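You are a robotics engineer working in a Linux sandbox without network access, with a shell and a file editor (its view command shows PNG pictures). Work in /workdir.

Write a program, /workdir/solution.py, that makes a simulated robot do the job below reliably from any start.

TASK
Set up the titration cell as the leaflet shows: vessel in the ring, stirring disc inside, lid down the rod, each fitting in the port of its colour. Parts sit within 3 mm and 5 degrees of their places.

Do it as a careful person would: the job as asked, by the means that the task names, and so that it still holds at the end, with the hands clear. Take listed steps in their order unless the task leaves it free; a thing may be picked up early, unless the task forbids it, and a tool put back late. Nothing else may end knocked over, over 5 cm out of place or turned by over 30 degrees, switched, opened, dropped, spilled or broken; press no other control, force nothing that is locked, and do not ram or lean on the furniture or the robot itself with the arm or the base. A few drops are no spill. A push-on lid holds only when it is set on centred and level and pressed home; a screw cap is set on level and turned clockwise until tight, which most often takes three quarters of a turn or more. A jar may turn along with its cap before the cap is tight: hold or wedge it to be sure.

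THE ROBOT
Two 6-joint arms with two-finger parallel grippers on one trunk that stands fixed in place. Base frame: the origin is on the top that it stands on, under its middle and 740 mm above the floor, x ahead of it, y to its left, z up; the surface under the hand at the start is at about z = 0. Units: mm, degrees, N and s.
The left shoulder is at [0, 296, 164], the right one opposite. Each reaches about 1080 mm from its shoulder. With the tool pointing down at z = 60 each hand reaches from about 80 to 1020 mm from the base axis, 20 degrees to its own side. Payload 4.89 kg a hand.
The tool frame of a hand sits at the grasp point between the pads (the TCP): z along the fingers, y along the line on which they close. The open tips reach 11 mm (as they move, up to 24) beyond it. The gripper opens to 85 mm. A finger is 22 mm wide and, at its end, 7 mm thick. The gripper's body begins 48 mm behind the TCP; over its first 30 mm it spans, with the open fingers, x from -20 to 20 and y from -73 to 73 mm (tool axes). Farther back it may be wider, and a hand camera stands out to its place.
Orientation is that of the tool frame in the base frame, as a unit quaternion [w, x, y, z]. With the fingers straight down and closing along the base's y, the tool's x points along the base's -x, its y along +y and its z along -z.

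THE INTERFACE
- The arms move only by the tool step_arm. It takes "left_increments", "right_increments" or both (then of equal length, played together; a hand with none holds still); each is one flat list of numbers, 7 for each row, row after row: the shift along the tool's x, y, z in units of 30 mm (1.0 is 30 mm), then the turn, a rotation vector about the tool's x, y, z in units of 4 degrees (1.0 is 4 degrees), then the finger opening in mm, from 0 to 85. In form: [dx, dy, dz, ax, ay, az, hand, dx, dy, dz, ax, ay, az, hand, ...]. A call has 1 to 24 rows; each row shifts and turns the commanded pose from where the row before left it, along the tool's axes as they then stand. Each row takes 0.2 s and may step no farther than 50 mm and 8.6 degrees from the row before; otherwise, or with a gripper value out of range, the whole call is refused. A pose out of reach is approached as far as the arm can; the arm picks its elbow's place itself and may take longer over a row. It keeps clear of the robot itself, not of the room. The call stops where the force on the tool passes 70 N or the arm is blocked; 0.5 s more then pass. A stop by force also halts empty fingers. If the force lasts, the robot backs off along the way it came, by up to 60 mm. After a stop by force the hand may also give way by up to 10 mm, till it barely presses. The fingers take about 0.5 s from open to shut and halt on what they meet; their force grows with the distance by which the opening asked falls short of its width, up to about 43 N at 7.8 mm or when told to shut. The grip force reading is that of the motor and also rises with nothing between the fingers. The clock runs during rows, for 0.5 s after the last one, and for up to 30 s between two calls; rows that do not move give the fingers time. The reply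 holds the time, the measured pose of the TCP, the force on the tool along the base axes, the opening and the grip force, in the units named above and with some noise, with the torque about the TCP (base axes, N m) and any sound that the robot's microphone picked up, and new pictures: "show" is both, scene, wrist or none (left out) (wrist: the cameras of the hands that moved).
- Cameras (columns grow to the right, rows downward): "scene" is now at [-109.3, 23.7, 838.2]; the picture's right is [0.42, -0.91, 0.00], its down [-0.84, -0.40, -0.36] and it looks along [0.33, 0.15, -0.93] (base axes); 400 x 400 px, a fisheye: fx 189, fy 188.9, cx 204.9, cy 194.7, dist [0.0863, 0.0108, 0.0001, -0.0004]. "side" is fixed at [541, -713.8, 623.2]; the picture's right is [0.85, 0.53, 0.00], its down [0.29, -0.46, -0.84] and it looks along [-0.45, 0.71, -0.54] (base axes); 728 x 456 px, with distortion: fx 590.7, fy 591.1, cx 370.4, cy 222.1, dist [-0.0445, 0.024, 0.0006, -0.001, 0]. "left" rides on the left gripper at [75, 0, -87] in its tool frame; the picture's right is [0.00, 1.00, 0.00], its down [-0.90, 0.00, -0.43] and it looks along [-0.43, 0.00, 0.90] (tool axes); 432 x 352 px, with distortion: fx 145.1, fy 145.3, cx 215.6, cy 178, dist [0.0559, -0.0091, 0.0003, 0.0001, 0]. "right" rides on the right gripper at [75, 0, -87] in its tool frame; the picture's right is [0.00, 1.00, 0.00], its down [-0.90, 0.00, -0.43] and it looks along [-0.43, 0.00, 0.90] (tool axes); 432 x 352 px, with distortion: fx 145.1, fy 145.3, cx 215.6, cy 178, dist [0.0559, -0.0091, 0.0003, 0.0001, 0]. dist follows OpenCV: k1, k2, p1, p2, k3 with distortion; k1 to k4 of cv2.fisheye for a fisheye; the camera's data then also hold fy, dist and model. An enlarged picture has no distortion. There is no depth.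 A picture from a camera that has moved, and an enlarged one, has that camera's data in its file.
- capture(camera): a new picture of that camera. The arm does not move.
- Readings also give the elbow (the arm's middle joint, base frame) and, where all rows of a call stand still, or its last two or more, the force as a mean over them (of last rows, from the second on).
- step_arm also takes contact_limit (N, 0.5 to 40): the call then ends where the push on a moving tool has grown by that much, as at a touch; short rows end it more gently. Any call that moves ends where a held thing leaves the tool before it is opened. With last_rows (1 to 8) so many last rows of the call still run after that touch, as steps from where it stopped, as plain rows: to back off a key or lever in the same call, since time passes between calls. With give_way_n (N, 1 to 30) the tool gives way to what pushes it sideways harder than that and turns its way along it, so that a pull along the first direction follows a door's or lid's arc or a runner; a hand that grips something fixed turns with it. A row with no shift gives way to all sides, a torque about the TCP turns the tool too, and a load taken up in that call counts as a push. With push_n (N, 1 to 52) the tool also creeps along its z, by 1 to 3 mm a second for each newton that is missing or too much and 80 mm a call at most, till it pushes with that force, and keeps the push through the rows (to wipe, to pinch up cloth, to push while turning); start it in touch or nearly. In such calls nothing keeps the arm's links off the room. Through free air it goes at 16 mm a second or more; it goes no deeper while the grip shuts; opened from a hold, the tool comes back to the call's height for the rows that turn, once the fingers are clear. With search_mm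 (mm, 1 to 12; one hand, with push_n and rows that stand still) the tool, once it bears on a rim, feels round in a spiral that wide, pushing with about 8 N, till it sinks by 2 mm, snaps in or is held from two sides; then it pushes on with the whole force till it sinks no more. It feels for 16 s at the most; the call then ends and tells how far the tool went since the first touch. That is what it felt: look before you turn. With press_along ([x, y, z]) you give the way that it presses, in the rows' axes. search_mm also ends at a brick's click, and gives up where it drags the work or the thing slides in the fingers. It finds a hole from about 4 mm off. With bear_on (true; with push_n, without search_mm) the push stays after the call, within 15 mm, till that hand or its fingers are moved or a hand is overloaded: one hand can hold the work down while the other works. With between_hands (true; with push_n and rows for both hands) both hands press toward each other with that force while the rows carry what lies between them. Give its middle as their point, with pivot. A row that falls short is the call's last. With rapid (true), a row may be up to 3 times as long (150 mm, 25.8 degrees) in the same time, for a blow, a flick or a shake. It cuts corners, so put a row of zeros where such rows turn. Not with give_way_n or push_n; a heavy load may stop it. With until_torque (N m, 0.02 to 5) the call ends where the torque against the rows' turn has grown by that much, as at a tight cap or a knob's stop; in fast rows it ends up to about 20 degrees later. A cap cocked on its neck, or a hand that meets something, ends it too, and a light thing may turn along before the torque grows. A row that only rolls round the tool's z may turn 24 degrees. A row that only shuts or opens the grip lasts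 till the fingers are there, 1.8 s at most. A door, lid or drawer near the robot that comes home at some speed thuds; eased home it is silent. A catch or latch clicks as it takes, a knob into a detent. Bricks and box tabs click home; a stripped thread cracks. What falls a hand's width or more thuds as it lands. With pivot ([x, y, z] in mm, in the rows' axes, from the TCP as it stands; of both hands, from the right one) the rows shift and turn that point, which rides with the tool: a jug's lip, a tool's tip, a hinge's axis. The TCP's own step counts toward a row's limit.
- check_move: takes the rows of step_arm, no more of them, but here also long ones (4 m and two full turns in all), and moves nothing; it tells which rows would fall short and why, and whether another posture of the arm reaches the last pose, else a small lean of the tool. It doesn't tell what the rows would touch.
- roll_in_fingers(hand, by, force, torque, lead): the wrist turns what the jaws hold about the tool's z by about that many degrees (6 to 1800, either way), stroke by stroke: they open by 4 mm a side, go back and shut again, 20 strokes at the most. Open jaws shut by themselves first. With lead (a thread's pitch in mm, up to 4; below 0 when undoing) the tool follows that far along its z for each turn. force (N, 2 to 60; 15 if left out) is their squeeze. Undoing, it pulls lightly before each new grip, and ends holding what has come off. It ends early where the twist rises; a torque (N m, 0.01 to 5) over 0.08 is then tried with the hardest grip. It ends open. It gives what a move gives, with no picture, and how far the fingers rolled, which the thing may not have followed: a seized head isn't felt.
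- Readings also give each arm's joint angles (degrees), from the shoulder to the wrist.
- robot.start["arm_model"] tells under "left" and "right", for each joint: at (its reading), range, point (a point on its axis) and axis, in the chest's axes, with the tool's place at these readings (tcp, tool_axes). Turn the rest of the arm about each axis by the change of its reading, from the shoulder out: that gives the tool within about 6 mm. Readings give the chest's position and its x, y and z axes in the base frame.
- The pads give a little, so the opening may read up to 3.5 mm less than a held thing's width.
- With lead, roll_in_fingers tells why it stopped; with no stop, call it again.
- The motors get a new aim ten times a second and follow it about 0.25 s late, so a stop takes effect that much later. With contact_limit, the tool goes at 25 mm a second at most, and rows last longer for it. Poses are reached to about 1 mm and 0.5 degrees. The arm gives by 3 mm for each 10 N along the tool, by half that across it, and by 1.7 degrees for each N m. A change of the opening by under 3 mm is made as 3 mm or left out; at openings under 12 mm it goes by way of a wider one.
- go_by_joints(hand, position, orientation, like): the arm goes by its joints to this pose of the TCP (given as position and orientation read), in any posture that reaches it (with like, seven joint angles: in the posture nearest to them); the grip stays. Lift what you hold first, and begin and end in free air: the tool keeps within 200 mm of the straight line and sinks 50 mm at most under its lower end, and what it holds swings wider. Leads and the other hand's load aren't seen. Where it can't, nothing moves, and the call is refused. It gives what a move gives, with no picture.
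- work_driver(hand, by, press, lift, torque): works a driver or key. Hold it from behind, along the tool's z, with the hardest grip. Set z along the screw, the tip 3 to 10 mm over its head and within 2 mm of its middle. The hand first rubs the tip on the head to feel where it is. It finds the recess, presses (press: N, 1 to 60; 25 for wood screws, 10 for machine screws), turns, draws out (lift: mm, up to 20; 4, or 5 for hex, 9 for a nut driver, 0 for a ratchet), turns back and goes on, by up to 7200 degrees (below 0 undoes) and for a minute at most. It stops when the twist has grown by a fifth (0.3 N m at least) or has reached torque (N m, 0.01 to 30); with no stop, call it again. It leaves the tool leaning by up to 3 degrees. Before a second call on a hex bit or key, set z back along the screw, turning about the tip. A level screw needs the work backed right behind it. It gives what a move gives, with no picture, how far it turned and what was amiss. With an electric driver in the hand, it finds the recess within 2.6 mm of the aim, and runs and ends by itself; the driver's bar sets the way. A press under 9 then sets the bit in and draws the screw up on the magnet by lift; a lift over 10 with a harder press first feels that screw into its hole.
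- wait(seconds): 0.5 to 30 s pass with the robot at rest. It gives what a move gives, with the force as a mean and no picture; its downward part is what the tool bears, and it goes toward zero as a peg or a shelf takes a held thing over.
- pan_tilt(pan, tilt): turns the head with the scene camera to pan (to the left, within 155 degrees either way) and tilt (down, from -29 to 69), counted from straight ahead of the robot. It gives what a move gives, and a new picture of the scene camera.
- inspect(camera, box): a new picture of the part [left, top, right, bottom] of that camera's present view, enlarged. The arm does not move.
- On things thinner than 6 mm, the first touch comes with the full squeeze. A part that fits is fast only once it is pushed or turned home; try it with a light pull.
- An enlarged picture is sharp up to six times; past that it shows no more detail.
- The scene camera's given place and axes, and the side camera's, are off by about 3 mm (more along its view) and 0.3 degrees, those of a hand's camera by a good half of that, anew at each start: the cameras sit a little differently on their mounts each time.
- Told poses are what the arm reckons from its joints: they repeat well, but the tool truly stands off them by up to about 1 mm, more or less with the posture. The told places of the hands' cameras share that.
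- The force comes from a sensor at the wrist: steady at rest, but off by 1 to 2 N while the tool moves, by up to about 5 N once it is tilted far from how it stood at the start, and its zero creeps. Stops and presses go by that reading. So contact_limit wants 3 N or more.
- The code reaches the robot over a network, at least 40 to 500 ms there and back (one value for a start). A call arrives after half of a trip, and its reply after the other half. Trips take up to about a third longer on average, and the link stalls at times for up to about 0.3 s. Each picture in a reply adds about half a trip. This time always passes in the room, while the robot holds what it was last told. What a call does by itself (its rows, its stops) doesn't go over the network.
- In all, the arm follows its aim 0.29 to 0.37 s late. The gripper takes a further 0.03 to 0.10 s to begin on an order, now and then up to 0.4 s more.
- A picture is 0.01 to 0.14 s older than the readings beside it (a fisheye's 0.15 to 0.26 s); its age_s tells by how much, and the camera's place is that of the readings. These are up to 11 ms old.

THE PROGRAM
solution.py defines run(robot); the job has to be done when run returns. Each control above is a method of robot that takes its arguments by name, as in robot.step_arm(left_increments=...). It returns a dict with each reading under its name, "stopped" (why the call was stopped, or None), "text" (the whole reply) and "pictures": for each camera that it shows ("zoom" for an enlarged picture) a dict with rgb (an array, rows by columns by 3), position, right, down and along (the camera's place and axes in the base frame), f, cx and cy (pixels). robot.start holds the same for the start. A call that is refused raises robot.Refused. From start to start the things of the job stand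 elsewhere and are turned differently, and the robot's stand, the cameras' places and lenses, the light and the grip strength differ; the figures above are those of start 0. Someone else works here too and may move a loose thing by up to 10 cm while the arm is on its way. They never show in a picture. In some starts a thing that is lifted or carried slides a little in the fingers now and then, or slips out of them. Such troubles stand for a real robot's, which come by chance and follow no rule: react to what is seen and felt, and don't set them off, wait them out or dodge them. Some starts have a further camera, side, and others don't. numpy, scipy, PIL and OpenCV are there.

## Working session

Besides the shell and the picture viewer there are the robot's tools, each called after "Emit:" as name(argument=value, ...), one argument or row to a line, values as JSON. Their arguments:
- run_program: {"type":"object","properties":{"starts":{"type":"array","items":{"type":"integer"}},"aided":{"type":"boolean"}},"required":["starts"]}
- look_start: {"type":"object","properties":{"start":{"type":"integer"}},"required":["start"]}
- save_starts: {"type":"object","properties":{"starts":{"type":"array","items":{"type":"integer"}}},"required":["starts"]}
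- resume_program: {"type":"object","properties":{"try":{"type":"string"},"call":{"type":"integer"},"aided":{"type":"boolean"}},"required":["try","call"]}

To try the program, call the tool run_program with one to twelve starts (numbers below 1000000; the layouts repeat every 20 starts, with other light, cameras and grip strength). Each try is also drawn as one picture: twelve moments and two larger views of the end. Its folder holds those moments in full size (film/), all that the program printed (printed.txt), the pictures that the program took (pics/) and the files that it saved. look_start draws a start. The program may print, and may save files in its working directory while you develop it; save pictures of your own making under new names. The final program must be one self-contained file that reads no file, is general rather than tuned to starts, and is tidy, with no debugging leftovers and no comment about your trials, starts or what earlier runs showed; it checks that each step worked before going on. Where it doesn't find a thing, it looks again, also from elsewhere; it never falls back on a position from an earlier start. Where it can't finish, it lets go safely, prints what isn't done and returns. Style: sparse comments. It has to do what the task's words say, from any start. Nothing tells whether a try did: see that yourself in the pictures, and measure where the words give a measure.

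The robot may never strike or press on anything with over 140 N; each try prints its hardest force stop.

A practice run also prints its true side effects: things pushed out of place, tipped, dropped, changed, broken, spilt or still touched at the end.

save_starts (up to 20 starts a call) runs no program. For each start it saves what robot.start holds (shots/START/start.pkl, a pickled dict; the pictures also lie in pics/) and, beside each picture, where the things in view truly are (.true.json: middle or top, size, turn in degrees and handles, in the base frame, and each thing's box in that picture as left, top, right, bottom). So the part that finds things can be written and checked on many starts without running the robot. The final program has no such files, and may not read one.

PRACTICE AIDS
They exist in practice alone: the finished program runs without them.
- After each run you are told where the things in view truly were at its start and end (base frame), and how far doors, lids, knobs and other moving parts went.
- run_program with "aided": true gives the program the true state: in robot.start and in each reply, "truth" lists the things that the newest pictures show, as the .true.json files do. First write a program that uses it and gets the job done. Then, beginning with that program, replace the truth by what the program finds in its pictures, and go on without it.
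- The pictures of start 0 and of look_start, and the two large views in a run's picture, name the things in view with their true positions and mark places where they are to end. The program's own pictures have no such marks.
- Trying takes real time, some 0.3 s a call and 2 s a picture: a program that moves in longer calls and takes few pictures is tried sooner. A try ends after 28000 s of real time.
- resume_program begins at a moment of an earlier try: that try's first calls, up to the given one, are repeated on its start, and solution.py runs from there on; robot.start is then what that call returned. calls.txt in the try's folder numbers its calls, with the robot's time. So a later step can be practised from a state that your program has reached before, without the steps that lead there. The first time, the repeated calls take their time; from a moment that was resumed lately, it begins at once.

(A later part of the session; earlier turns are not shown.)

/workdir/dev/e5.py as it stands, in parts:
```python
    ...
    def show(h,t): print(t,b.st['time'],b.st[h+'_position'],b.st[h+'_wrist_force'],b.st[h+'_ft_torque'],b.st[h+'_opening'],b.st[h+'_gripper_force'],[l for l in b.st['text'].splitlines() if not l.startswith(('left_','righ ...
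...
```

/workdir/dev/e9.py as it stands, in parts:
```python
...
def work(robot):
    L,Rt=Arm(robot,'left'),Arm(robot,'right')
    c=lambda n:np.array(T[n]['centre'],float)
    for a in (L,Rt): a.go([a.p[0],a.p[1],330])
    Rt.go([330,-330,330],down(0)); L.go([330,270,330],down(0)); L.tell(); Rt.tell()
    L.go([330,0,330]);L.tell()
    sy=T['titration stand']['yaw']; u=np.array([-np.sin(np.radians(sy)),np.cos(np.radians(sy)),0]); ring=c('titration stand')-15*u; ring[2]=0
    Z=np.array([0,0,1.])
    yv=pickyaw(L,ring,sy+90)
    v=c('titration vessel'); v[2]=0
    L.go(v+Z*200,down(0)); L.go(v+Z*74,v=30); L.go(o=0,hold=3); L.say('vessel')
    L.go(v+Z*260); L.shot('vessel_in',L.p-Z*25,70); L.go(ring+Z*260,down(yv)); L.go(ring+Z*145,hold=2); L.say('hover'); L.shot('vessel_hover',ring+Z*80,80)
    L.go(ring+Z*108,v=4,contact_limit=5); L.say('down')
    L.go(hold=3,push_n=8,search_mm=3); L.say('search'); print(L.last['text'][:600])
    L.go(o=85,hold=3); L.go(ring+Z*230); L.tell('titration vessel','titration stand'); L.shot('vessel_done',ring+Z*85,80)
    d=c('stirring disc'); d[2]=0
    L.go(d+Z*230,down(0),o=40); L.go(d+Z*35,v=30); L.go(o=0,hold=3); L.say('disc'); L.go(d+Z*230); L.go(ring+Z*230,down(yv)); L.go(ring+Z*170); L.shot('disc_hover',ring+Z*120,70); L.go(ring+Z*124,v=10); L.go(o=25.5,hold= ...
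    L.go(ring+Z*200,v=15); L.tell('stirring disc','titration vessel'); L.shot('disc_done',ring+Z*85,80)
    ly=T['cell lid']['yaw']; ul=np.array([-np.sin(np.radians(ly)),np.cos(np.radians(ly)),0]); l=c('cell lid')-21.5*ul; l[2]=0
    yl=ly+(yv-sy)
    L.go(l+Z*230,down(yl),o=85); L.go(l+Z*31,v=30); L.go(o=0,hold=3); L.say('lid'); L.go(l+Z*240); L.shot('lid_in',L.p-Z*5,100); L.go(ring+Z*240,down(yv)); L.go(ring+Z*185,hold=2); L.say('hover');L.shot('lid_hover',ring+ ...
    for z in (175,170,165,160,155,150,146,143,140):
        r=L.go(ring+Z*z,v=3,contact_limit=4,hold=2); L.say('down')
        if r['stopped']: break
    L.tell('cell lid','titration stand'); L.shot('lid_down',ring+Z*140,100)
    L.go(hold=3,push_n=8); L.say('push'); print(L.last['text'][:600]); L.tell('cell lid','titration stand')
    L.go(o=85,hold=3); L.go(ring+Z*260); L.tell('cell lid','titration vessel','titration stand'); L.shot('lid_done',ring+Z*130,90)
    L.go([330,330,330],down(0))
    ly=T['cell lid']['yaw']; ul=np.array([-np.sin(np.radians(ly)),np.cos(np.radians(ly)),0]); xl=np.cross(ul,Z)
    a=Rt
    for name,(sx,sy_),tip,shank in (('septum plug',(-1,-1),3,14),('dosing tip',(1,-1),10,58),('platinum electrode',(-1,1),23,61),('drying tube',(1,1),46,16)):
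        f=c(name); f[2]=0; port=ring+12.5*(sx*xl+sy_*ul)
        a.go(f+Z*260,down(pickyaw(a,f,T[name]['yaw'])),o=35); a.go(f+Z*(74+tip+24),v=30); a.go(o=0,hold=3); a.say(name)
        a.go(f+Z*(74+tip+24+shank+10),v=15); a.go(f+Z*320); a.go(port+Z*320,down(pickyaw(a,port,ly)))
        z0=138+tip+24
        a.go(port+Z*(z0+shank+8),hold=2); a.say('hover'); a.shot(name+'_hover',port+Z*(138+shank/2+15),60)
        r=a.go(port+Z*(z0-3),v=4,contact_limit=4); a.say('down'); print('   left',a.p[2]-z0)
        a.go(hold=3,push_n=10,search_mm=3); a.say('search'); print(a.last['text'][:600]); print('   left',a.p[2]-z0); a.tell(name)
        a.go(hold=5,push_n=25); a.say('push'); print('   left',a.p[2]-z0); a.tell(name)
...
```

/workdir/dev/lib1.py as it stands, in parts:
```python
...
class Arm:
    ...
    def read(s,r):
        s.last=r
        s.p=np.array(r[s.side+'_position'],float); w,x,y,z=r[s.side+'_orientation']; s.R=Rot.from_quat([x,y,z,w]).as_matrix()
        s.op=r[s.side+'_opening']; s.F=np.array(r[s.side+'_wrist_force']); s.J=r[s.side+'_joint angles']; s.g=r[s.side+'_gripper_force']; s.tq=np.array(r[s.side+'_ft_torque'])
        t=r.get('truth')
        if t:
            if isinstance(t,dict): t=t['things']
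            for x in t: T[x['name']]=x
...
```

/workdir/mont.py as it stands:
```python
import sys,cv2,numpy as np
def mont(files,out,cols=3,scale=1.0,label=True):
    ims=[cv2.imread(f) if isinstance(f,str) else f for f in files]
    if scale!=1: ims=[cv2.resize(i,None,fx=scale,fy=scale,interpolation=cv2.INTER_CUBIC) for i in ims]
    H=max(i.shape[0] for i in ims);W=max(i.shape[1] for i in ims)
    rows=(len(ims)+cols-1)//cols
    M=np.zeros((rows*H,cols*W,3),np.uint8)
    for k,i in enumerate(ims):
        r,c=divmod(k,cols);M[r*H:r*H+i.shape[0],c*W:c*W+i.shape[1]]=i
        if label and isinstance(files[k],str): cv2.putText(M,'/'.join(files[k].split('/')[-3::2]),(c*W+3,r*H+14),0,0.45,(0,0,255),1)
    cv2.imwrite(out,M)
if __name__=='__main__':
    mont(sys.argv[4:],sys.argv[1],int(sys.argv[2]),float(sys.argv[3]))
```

```bash
mkdir -p /workdir/src && cd /workdir && cat > src/a_head.py <<'E'
"""Sets up the titration cell: vessel, stirring disc, lid and the four fittings.

Things are found by matching outlines and colours of simple models in the hand
cameras' pictures. Poses are 4 x 4 matrices in the base frame; mm and degrees.
"""
import cv2
import numpy as np
from numpy.linalg import inv, norm
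from scipy.spatial.transform import Rotation

UP = np.array([0.0, 0.0, 1.0])


class Trouble(Exception):
    """A step did not go as planned; it may be tried again."""


# ---------------------------------------------------------------- geometry

def pose(place=(0, 0, 0), turn=(0, 0, 0)):
    T = np.eye(4)
    T[:3, :3] = Rotation.from_rotvec(np.array(turn, float), degrees=True).as_matrix()
    T[:3, 3] = place
    return T


def spin(angle):
    return pose(turn=(0, 0, angle))


def pitch(angle):
    return pose(turn=(0, angle, 0))


def rise(height):
    return pose((0, 0, height))


def apply(T, points):
    return np.asarray(points, float) @ T[:3, :3].T + T[:3, 3]


def unit(v):
    return v / np.maximum(norm(v, axis=-1, keepdims=True), 1e-9)


def angle_between(a, b):
    return np.degrees(np.arctan2(norm(np.cross(a, b)), np.dot(a, b)))


def tilt_of(T):
    return angle_between(T[:3, 2], UP)


def heading_of(T):
    return np.degrees(np.arctan2(T[1, 0] - T[0, 1], T[0, 0] + T[1, 1]))


def wrap(angle):
    return (angle + 180) % 360 - 180


def circle(radius, z, count, x=0.0, y=0.0):
    a = (np.arange(count) + 0.5) * 2 * np.pi / count
    return np.c_[x + radius * np.cos(a), y + radius * np.sin(a), np.full(count, z)]


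E
cat > src/c_vision.py <<'E'
# ------------------------------------------------------------------ vision

HUES = {'red': (4, 16), 'yellow': (42, 14), 'green': (128, 30), 'teal': (187, 16),
        'blue': (221, 12)}


class View:
    """An undistorted picture, with the camera that took it and the hand in front of it."""

    def __init__(self, picture, white, correction, tool, opening):
        axes = np.array([picture[k] for k in ('right', 'down', 'along')], float)
        self.told = pose(picture['position'], Rotation.from_matrix(axes.T).as_rotvec(degrees=True))
        self.camera = self.told @ correction
        self.f = picture['f']
        self.centre = np.array([picture['cx'], picture['cy']])
        self.rgb = cv2.GaussianBlur(picture['rgb'].astype(np.float32), (0, 0), 0.8)
        self.white = white
        self.tool, self.opening = tool, opening
        self.maps = {}

    def project(self, points):
        c = apply(inv(self.camera), points)
        return c[..., :2] / np.maximum(c[..., 2:], 1.0) * self.f + self.centre

    def inside(self, uv, margin=3):
        rows, columns = self.rgb.shape[:2]
        return ((uv > margin) & (uv < (columns - 1 - margin, rows - 1 - margin))).all(-1)

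    def normals(self, points, tangents):
        t = unit(self.project(points + 0.05 * tangents) - self.project(points))
        return np.stack([t[..., 1], -t[..., 0]], -1)

    def scale(self, point):
        return self.f / max(apply(inv(self.camera), point)[2], 1.0)

    def sample(self, name, uv, blur=0):
        blur = int(round(blur))
        if (name, blur) not in self.maps:
            image = self.maps.get((name, 0))
            if image is None:
                image = self.maps[name, 0] = self.make_map(name).astype(np.float32)
            if blur:
                self.maps[name, blur] = cv2.GaussianBlur(image, (0, 0), blur)
        return cv2.remap(self.maps[name, blur], uv.astype(np.float32), None, cv2.INTER_LINEAR)

    def make_map(self, name):
        if name == 'rgb':
            return self.rgb
        if name == 'edge':
            gx, gy = (cv2.Sobel(self.rgb, -1, i, 1 - i, scale=0.125) for i in (1, 0))
            xx, yy, xy = (gx * gx).sum(2), (gy * gy).sum(2), (gx * gy).sum(2)
            floor = 6 * np.median(xx + yy) + 6
            return np.dstack([xx - yy, 2 * xy]) / (xx + yy + floor)[..., None]
        rgb = self.rgb / self.white
        if name == 'light':
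            return rgb.min(2) / np.percentile(rgb.max(2), 90)
        r, g, b = rgb.transpose(2, 0, 1)
        u, v = r - (g + b) / 2, (g - b) * 0.866
        chroma = np.hypot(u, v) / (rgb.max(2) + 30)
        hue, width = HUES[name]
        off = np.abs(wrap(np.degrees(np.arctan2(v, u)) - hue))
        return np.clip(2 * (1 - off / width) + 0.5, 0, 1) * np.clip((chroma - 0.06) / 0.14, 0, 1)

    def past_hand(self, points):
        """Which points the hand does not hide."""
        back = inv(self.tool)
        start = apply(back, self.camera[:3, 3])
        way = apply(back, points) - start
        low, high = hand_boxes(self.opening)[:-1].transpose(1, 0, 2)
        a, b = ((side - start) / (way[:, None] + 1e-9) for side in (low, high))
        enter, leave = np.minimum(a, b).max(2), np.maximum(a, b).min(2)
        return ~((enter < leave) & (leave > 0) & (enter < 0.99)).any(1)

    def outline(self, shape, T):
        """The points and tangents of the shape's edges that this view should show."""
        points, tangents = shape.outline(apply(inv(T), self.camera[:3, 3]))
        points, tangents = apply(T, points), tangents @ T[:3, :3].T
        keep = self.inside(self.project(points)) & self.past_hand(points)
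        return points[keep], tangents[keep]

    def edge_support(self, uv, normals, blur):
        e = self.sample('edge', uv, blur)
        nx, ny = normals[..., 0], normals[..., 1]
        return e[..., 0] * (nx * nx - ny * ny) + e[..., 1] * 2 * nx * ny

    def nearest_edges(self, uv, normals, reach):
        """Distance along each normal to the best edge, and how far to trust it."""
        t = np.arange(-2 * reach - 1, 2 * reach + 1.1, 0.5)
        profile = self.sample('rgb', uv[:, None] + t[:, None] * normals[:, None])
        slope = norm(profile[:, 2:] - profile[:, :-2], axis=2)
        a, b, c = slope[:, :-2], slope[:, 1:-1], slope[:, 2:]
        merit = np.sqrt(b) * ((b >= a) & (b >= c)) * np.exp(-0.5 * (t[2:-2] / reach) ** 2)
        k, i = np.arange(len(uv)), merit.argmax(1)
        a, b, c = a[k, i], b[k, i], c[k, i]
        offset = t[i + 2] + np.clip(0.25 * (a - c) / np.minimum(a - 2 * b + c, -1e-6), -0.5, 0.5)
        trust = self.edge_support((uv + offset[:, None] * normals)[None], normals, 0)[0]
        return offset, np.clip(trust, 0, 1) ** 2 * (merit[k, i] > 0)


def match(shape, T, views, turns=None, shifts=None, blur=0.0):
    """How well outline and paint agree with the views, for T moved in each of the given ways."""
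    if turns is None:
        turns, shifts = np.eye(3)[None], np.zeros((1, 3))
    edge, count, paint = 0.0, 1e-6, 0.0
    for view in views:
        pixels = blur * view.scale(T[:3, 3])
        points, tangents = view.outline(shape, T)
        if len(points):
            moved = points @ turns.transpose(0, 2, 1) + shifts[:, None]
            normals = view.normals(points, tangents)
            edge = edge + view.edge_support(view.project(moved), normals, pixels).sum(1)
            count += len(points)
        for colour, spots, weight in shape.paint:
            moved = apply(T, spots) @ turns.transpose(0, 2, 1) + shifts[:, None]
            paint = paint + weight * view.sample(colour, view.project(moved), pixels / 2).mean(1)
    zero = np.zeros(len(shifts))
    return zero + edge / max(count, 0.25 * len(shape.edges) * len(views)), zero + paint / len(views)


def motions(frame, deltas):
    """Shifts and turns (rows of six) along and about the axes of a frame, as rigid motions."""
    axes, pivot = frame[:3, :3], frame[:3, 3]
    turns = Rotation.from_rotvec(deltas[:, 3:] @ axes.T, degrees=True).as_matrix()
    return turns, pivot + deltas[:, :3] @ axes.T - turns @ pivot


def moved_by(T, frame, delta):
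    return frame @ pose(delta[:3], delta[3:]) @ inv(frame) @ T


def search(shape, T, views, frame, spread, count=400, rounds=7):
    """Cross-entropy search for the best match around T."""
    random = np.random.default_rng(0)
    spread = np.array(spread, float)
    total, root = np.zeros(6), np.diag(spread)
    for _ in range(rounds):
        steps = random.standard_normal((count, 6)) @ root
        steps[0] = 0
        sigma = steps.std(0)
        blur = np.clip(0.3 * sigma[:3].max(), 0.2, 2.0)
        edge, paint = match(shape, T, views, *motions(frame, steps), blur=blur)
        far = (((total + steps) / (spread + 1e-6)) ** 2).sum(1)
        best = steps[np.argsort(-(edge * (1 + blur) + 0.5 * paint - 0.002 * far))[:count // 25]]
        step = (best.mean(0) + best[0]) / 2
        T, total = moved_by(T, frame, step), total + step
        root = np.linalg.qr(np.vstack([(best - step) / np.sqrt(len(best)), 0.3 * root]), mode='r')
    return T


def refine(shape, T, views, frame, spread, start=None, mount=None):
    """Least-squares fit of the outline to the edges; with mount, of the camera's seat too."""
    prior = np.r_[np.array(spread, float), np.zeros(6) if mount is None else mount] + 1e-4
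    total = np.zeros(12)
    if start is not None:
        gone = inv(frame) @ T @ inv(start) @ frame
        total[:6] = np.r_[gone[:3, 3], Rotation.from_matrix(gone[:3, :3]).as_rotvec(degrees=True)]
    wide = [] if mount is None else [9, 9, 7, 7, 5, 5, 4]
    for reach in wide + [3, 3, 2, 2, 1.5, 1.5, 1.2, 1.2]:
        H, g = np.diag(prior ** -2), -total / prior ** 2
        for view in views:
            points, tangents = view.outline(shape, T)
            if not len(points):
                continue
            uv, normals = view.project(points), view.normals(points, tangents)
            offset, weight = view.nearest_edges(uv, normals, reach)
            weight = weight / (1 + (2 * offset / reach) ** 2)
            c = apply(inv(view.camera), points)
            pull = np.c_[normals, -(normals * c[:, :2]).sum(1) / c[:, 2]] * view.f / c[:, 2:]
            along = pull @ view.camera[:3, :3].T @ frame[:3, :3]
            arm = apply(inv(frame), points)
            J = np.c_[along, np.radians(np.cross(arm, along)), -pull, -np.radians(np.cross(c, pull))]
            H += J.T @ (J * weight[:, None])
            g += J.T @ (offset * weight)
        step = np.linalg.solve(H, g)
        T, total = moved_by(T, frame, step[:6]), total + step
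        if mount is not None:
            for view in views:
                view.camera = view.camera @ pose(step[6:9], step[9:])
    return T


def fit(shape, T, views, spread, frame=None):
    """The best pose near T and its grade. The spread is in the frame's axes."""
    if frame is None:
        frame = pose(apply(T, shape.middle))
    found = search(shape, T, views, frame, spread)
    found = refine(shape, found, views, frame, spread, start=T)
    return found, grade(shape, found, views)


def grade(shape, T, views):
    edge, paint = (float(x[0]) for x in match(shape, T, views))
    return edge * np.clip(paint / 0.4, 0, 1) if shape.paint else edge


E
cat > dev/data.py <<'E'
import sys,pickle,glob; sys.path.insert(0,'.')
from mont import mont
import numpy as np, cv2
np.set_printoptions(precision=2, suppress=True, linewidth=170)
def load(s):
    return pickle.load(open(sorted(glob.glob(f'runs/01[34]_start{s}/out.pkl'))[-1],'rb'))
def source(*names):
    return ''.join(open(f).read() for f in sorted(glob.glob('src/*.py')) if f[4] in names)
E
python3 - <<'E'
import sys; sys.path.insert(0,'dev')
from data import *
o=load(24); p=o['S_tray'][0]; print({k:(v if k!='rgb' else v.shape) for k,v in p.items()})
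st=pickle.load(open('shots/0/start.pkl','rb')); print({k:(v if k!='rgb' else v.shape) for k,v in st['pictures']['left'].items()}); print(st.keys()); print(st['arm_model']['left'])
o=pickle.load(open('runs/012_start18/out.pkl','rb'))
c=lambda k,x0,y0,x1,y1: cv2.resize(o[k][0]['rgb'][y0:y1,x0:x1,::-1],None,fx=2.6,fy=2.6,interpolation=cv2.INTER_CUBIC)
mont([c('drying tube2',190,40,400,290),c('drying tube2',20,110,230,349),c('platinum electrode2',200,0,432,220),c('end',290,200,540,440)],'v/a.png',4)
E
```

```text
{'position': array([254. , 271. , 417.5]), 'right': array([-0.,  1., -0.]), 'down': array([0.9 , 0.  , 0.43]), 'along': array([ 0.43, -0.  , -0.9 ]), 'f': 273.2, 'cx': 217.0, 'cy': 278.1, 'age_s': 0.112, 'rgb': (349, 432, 3)}
{'position': array([486.3,  30.1, 357.5]), 'right': array([-0.,  1.,  0.]), 'down': array([0.9 , 0.  , 0.43]), 'along': array([ 0.43,  0.  , -0.9 ]), 'f': 145.1, 'cx': 215.6, 'cy': 178.0, 'fy': 145.3, 'dist': array([ 0.06, -0.01,  0.  ,  0.  ,  0.  ]), 'model': 'radial', 'age_s': 0.026, 'rgb': (352, 432, 3)}
dict_keys(['stopped', 'text', 'time', 'left_position', 'left_orientation', 'left_wrist_force', 'left_ft_torque', 'left_opening', 'left_gripper_force', 'left_joint angles', 'left_elbow', 'right_position', 'right_orientation', 'right_wrist_force', 'right_ft_torque', 'right_opening', 'right_gripper_force', 'right_joint angles', 'right_elbow', 'chest position', 'chest axes', 'head pan, tilt', 'pictures', 'arm_model'])
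{'at': [25.75, 18.1, 0.0, 80.16, 98.24, 89.99, 25.75], 'range': [[-170.0, 170.0], [-95.0, 112.0], [0.0, 0.0], [2.0, 164.0], [-66.0, 273.0], [-170.0, 170.0], [-175.0, 175.0]], 'point': [[60.0, 420.0, 0.0], [0.1, 295.7, 0.0], [0.1, 295.7, 0.0], [175.9, 356.3, 404.0], [525.3, 187.8, 347.7], [470.1, 73.4, 347.7], [560.2, 30.0, 247.7]], 'axis': [[0.0, 0.0, -1.0], [0.4344, 0.9007, 0.0], [0.0, 0.0, 0.0], [0.4344, 0.9007, 0.0], [-0.4344, -0.9007, 0.0], [0.9007, -0.4344, -0.0003], [0.0003, 0.0, 1.0]], 'slides': [False, False, False, False, False, False, False], 'tcp': [560.1, 30.0, 105.6], 'tool_axes': [[-1.0, 0.0, 0.0003], [0.0, 1.0, 0.0], [-0.0003, 0.0, -1.0]]}
```

View /workdir/v/a.png

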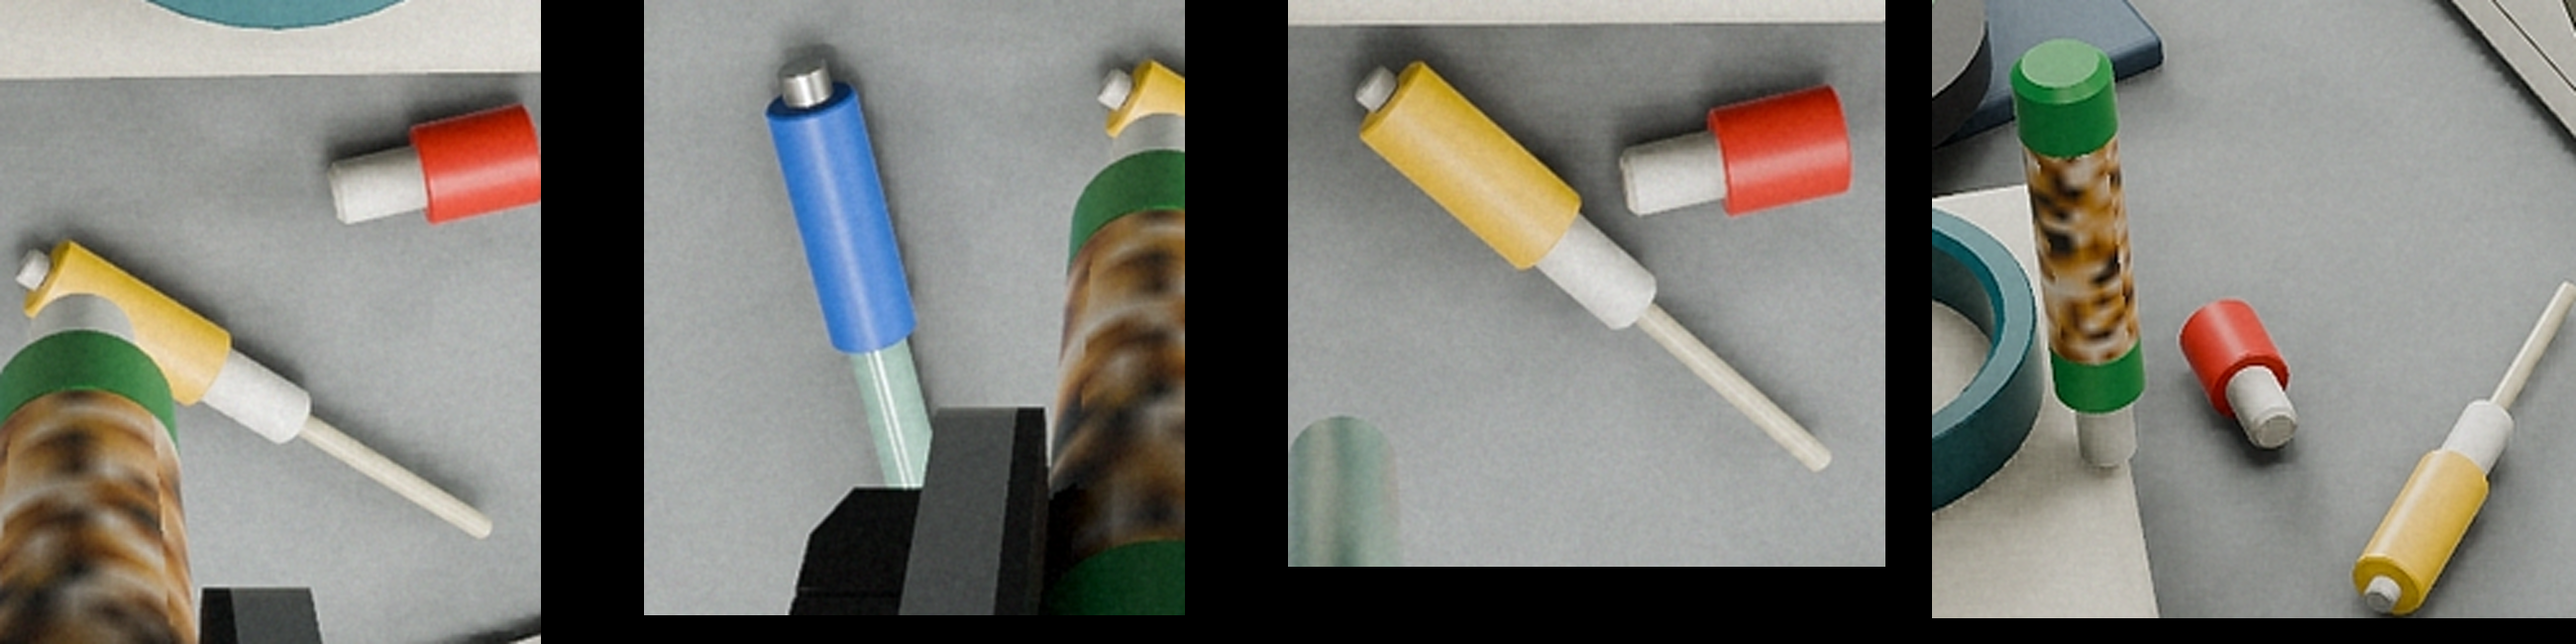

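```bash
cd /workdir && cat > src/b_shapes.py <<'E'
# ------------------------------------------------------------------ models

class Shape:
    """A thing made of upright cylinders (x, y, radius, bottom, top), in its own frame.

    rings are circles (x, y, radius, z) and lines are straight edges that show in pictures;
    paint lists (colour, points, weight).
    """

    def __init__(self, walls, rings, paint=(), lines=(), middle=(0, 0, 0), hiders=()):
        self.walls, self.rings, self.paint, self.lines = list(walls), list(rings), paint, lines
        self.hiders = list(hiders)
        self.middle = np.array(middle, float)
        points, tangents = [], []
        for x, y, r, z in self.rings:
            points.append(circle(r, z, int(12 + 1.5 * r), x, y))
            tangents.append(np.cross(UP, points[-1] - (x, y, z)) / r)
        for a, b in np.array(lines, float):
            points.append(np.linspace(a, b, 2 + int(norm(b - a) / 8)))
            tangents.append(np.tile(unit(b - a), (len(points[-1]), 1)))
        self.edges, self.tangents = np.vstack(points), np.vstack(tangents)
        self.skin = np.vstack([circle(r, z, int(8 + r), x, y) for x, y, r, z0, z1 in self.walls
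                               for z in np.linspace(z0, z1, 2 + int((z1 - z0) / 6))])
        self.size = norm(self.skin - self.middle, axis=1).max()

    def outline(self, eye):
        points, tangents = [self.edges], [self.tangents]
        for x, y, r, z0, z1 in self.walls:
            away = np.hypot(eye[0] - x, eye[1] - y)
            if away > 1.2 * r and z1 - z0 > 5:
                z = np.linspace(z0 + 1.5, z1 - 1.5, 2 + int((z1 - z0) / 4))
                for side in (-1, 1):
                    a = np.arctan2(eye[1] - y, eye[0] - x) + side * np.arccos(r / away)
                    points.append(np.c_[0 * z + x + r * np.cos(a), 0 * z + y + r * np.sin(a), z])
                    tangents.append(np.tile(UP, (len(z), 1)))
        points, tangents = np.vstack(points), np.vstack(tangents)
        keep = np.ones(len(points), bool)
        way = eye - points
        flat = (way[:, :2] ** 2).sum(1) + 1e-9
        for x, y, r, z0, z1 in self.walls + self.hiders:
            a, b = ((z - points[:, 2]) / (way[:, 2] + 1e-9) for z in (z0 + 0.2, z1 - 0.2))
            first, last = np.maximum(np.minimum(a, b), 0), np.minimum(np.maximum(a, b), 1)
            start = points[:, :2] - (x, y)
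            t = np.clip(-(start * way[:, :2]).sum(1) / flat, first, last)
            keep &= (first >= last) | (norm(start + t[:, None] * way[:, :2], axis=1) > r - 0.2)
        return points[keep], tangents[keep]

    def behind(self, hiders):
        """The same shape, partly hidden by further cylinders."""
        return Shape(self.walls, self.rings, self.paint, self.lines, self.middle, hiders)


def lathe(walls, rings, paint, middle):
    return Shape([(0, 0) + w for w in walls], [(0, 0) + r for r in rings], paint,
                 middle=(0, 0, middle))


def fitting(colour, walls, rings, painted, middle):
    radius = max(r for r, _, _ in walls)
    inner = np.vstack([circle(0.7 * radius, z, 6) for z in painted])
    outer = circle(2.2 * radius, painted[-1], 12)
    return lathe(walls, rings, [(colour, inner, 1), (colour, outer, -1)], middle)


def hand_boxes(opening):
    """Boxes (low corner, high corner) that enclose the hand, in its tool frame."""
    h, tip = opening / 2, finger_reach(opening)
    finger = [((-11, h, tip - 18), (11, h + 8, tip)),
              ((-11, h, tip - 38), (11, h + 8, tip - 18)),
              ((-13.5, h + 5, tip - 42), (13.5, h + 14, tip - 18)),
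              ((-20, min(h, 12), -48), (20, min(h + 45, 73), tip - 56)),
              ((-14, h, tip - 56), (14, min(h + 32, 73), tip - 42))]
    other = [((a[0], -b[1], a[2]), (b[0], -a[1], b[2])) for a, b in finger]
    body = [((-20, -73, -78), (20, 73, -48)), ((-40, -62, -240), (40, 62, -78))]
    camera = [((38, -25, -112), (98, 25, -68))]
    return np.array(finger + other + body + camera, float)


def finger_reach(opening):
    return 24 - 57 * (1 - np.sqrt(1 - (opening / 114 - 0.1) ** 2))


# The stand's frame lies on the table under the ring's middle, with y towards the rod.
ROD, ROD_TOP = 66.0, 160.0
VESSEL_SEAT, DISC_SEAT, LID_SEAT = 46.0, 50.0, 138.0
PORTS = {'red': (-12.5, -12.5), 'yellow': (12.5, -12.5), 'blue': (-12.5, 12.5), 'green': (12.5, 12.5)}
RACK_TOP, TRAY_TOP = 74.0, 8.0

STAND = Shape(
    walls=[(0, 0, 38, 46, 61), (0, ROD, 5, 46, 158.5)],
    rings=[(0, 0, 38, 61), (0, 0, 38, 46), (0, 0, 32.7, 61), (0, ROD, 3.5, ROD_TOP), (0, ROD, 5, 46)],
    paint=[('teal', circle(35.3, 61, 16), 1), ('teal', circle(22, 61, 8), -1),
           ('light', [(x, y, 46) for x in (-38, -22, 22, 38) for y in (58, 74)], 1),
           ('light', [(x, y, 46) for x in (-38, -22, 22, 38) for y in (-66, -78)], -1)],
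    middle=(0, 0, 61))
VESSEL = lathe([(30, 0, 80)], [(30, 80), (27, 80), (30, 0)], [], 50)
DISC = lathe([(11, 0, 10)], [(10.5, 10), (11, 6), (11, 4), (10.5, 0)],
             [('light', np.vstack([circle(6, 10, 6), circle(6, 0, 6)]), 2),
              ('light', circle(19, 5, 12), -2)], 5)
LID = Shape(
    walls=[(0, 0, 35, -12, 0), (0, ROD, 12, -12, 7.75), (0, 0, 26, -19, -12)],
    rings=[xy + (r, 0) for xy in PORTS.values() for r in (10.87, 6.4)]
    + [(0, 0, 35, 0), (0, ROD, 12, 7.75), (0, ROD, 5.4, 7.75)],
    paint=[(colour, circle(8.6, 0, 8, *xy), 0.25) for colour, xy in PORTS.items()]
    + [(colour, circle(1.5, 0, 3, *xy), -0.25) for colour, xy in PORTS.items()])
FITTINGS = {
    'red': fitting('red', [(8, 0, 18), (5, -14, 0)], [(8, 0), (8, 18), (4, 18), (4.5, -14)],
                   (6, 12, 18), 9),
    'yellow': fitting('yellow', [(7, 0, 28), (3, 28, 32), (4.7, -18, 0), (2, -58, -18)],
                      [(7, 0), (7, 28), (3, 32), (4.5, -18), (2, -58)], (8, 18, 28), 14),
    'blue': fitting('blue', [(7.5, 0, 44), (4, 44, 50), (4.7, -58, 0)],
                    [(7.5, 0), (7.5, 44), (4, 50), (4.5, -58)], (8, 24, 40), 22),
    'green': fitting('green', [(8, 0, 58), (8.5, 58, 70), (4.7, -16, 0)],
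                     [(8, 0), (8, 10), (8.5, 58), (8.5, 70), (6.5, 72), (4.5, -16)], (5, 62, 70), 36),
}


E
cat >> dev/data.py <<'E'
exec(source('a','b','c'))
def quat_pose(pR):
    T=np.eye(4); T[:3,3]=pR[0]; T[:3,:3]=pR[1]; return T
def white_of(pic):
    m=np.median(pic['rgb'].reshape(-1,3),0); return (m/m.mean()).astype(np.float32)
def mkview(o,key,corr=None,opening=85):
    pic,h,pR=o[key][:3]
    w=white_of(o['S_stand' if h=='left' else 'S_rack'][0]) if 'S_stand' in o else np.ones(3,np.float32)
    v=View(pic,w,np.eye(4) if corr is None else corr,quat_pose(pR),opening); v.raw=pic['rgb']; return v
def overlay(v,items,s=2,crop=None,text=None):
    im=cv2.resize(v.raw[...,::-1],None,fx=s,fy=s,interpolation=cv2.INTER_CUBIC); U=[]
    for shape,T in items:
        P,_=v.outline(shape,T)
        for u in (v.project(P)+.5)*s-.5: cv2.circle(im,(int(round(u[0])),int(round(u[1]))),1,(255,0,255),-1); U.append(u)
    if crop and len(U):
        U=np.array(U); c=(U.min(0)+U.max(0))/2; im=cv2.getRectSubPix(im,(crop,crop),tuple(c))
    if text: cv2.putText(im,text,(4,16),0,.5,(0,0,255),1)
    return im
def truth_pose(t,name):
    x=t[name]; c=np.array(x['centre'],float); T=pose(c,(0,0,x['yaw']))
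    off={'titration stand':(0,-15,-80),'titration vessel':(0,0,-40),'stirring disc':(0,0,-5),'cell lid':(0,-21.5,5.5),'septum plug':(0,0,-2),'dosing tip':(0,0,13),'platinum electrode':(0,0,5.5),'drying tube':(0,0,-28)}[name]
    return T@pose(off)
NAMES=dict(red='septum plug',yellow='dosing tip',blue='platinum electrode',green='drying tube')
def vec(T): return np.r_[T[:3,3],Rotation.from_matrix(T[:3,:3]).as_rotvec(degrees=True)]
E
cat > dev/t1.py <<'E'
import sys; sys.path.insert(0,'dev')
from data import *
import time
ims=[];CAL={}
for s in range(20,40):
    o=load(s); t0=time.time()
    V=[mkview(o,('stand',i)) for i in range(4)]
    T0=truth_pose(o['truth'],'titration stand')
    T=refine(STAND,T0,V,pose(T0[:3,3]),(5,5,.01,0,0,3),mount=(3,3,3,.3,.3,.3))
    corr=inv(V[0].told)@V[0].camera; CAL[s]=corr
    print(s,vec(corr),vec(inv(T0)@T),np.array([match(STAND,T,[v])[0][0] for v in V]),round(time.time()-t0,2))
    if s in (24,32): ims+=[overlay(v,[(STAND,T)],2,600) for v in V]
pickle.dump(CAL,open('dev/cal.pkl','wb'))
mont(ims,'v/a.png',4)
E
python3 dev/t1.py
```

```text
20 [ 1.71 -0.76  0.3  -0.02  0.15  0.13] [ 0.12  1.58 -0.    0.    0.    0.25] [0.86 0.87 0.83 0.87] 0.25
21 [-0.78 -0.31  0.79 -0.03  0.16  0.01] [ 0.07  1.71  0.   -0.    0.   -0.3 ] [0.82 0.89 0.89 0.87] 0.22
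22 [-0.73 -1.71 -2.8  -0.15  0.06  0.04] [-1.25  1.17 -0.   -0.    0.   -0.05] [0.83 0.91 0.91 0.87] 0.22
23 [ 0.88 -0.2   2.71  0.06  0.   -0.03] [-1.61  1.76  0.   -0.    0.   -0.21] [0.91 0.9  0.88 0.93] 0.22
24 [ 1.51 -0.16  5.22  0.    0.09  0.02] [ 1.53  1.94  0.   -0.    0.   -0.18] [0.89 0.85 0.89 0.83] 0.22
25 [ 0.8  -1.39  2.52  0.07  0.03  0.  ] [-0.81 -0.22  0.   -0.   -0.   -0.2 ] [0.86 0.82 0.88 0.87] 0.22
26 [ 0.48  1.2  -2.09 -0.01  0.09  0.04] [-0.04 -0.17 -0.   -0.   -0.   -0.36] [0.84 0.9  0.86 0.87] 0.22
27 [ 1.28  0.08  2.03 -0.13  0.2   0.04] [-1.06 -0.53  0.   -0.    0.   -0.43] [0.9  0.86 0.9  0.89] 0.22
28 [-0.43  0.91  2.35 -0.04  0.11  0.01] [ 0.57  0.53  0.    0.   -0.   -0.14] [0.89 0.89 0.9  0.82] 0.22
29 [ 0.89 -0.07 -2.21  0.05 -0.02 -0.03] [ 0.15  0.78  0.   -0.    0.   -0.55] [0.9  0.86 0.86 0.84] 0.22
30 [ 0.69 -0.9   1.62 -0.04  0.16  0.1 ] [-0.91  1.39  0.   -0.   -0.    0.1 ] [0.85 0.82 0.87 0.83] 0.22
31 [ 0.8  -0.78 -3.65  0.04  0.04  0.02] [-0.56  1.22 -0.   -0.   -0.    0.41] [0.85 0.76 0.78 0.77] 0.22
32 [ 1.71  1.14  1.82  0.09 -0.17 -0.09] [ 0.56  1.92  0.   -0.   -0.    0.04] [0.9  0.92 0.94 0.85] 0.22
33 [-0.76 -1.46  2.61  0.03  0.05  0.03] [-0.71  0.92  0.   -0.    0.    0.28] [0.83 0.84 0.8  0.84] 0.22
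34 [ 0.05 -0.67 -0.96  0.1   0.09 -0.02] [ 0.04  2.07 -0.    0.   -0.    0.21] [0.81 0.78 0.85 0.76] 0.22
35 [ 0.07  0.09 -3.62 -0.03 -0.1   0.02] [-0.64  1.86 -0.   -0.    0.    0.24] [0.86 0.9  0.85 0.85] 0.21
36 [ 0.26 -1.09  0.7  -0.14 -0.03 -0.02] [-0.58  1.15  0.   -0.   -0.    0.68] [0.67 0.76 0.68 0.73] 0.21
37 [-1.66  1.38  1.18 -0.13 -0.13 -0.01] [ 0.32 -0.6   0.   -0.   -0.    0.24] [0.85 0.83 0.82 0.82] 0.22
38 [0.   1.02 1.02 0.06 0.01 0.03] [-1.87  0.95  0.   -0.   -0.   -0.16] [0.83 0.84 0.88 0.79] 0.22
39 [ 2.15 -0.15 -1.58 -0.19  0.08  0.04] [ 0.42  0.58 -0.   -0.    0.   -0.72] [0.86 0.88 0.88 0.84] 0.22
```

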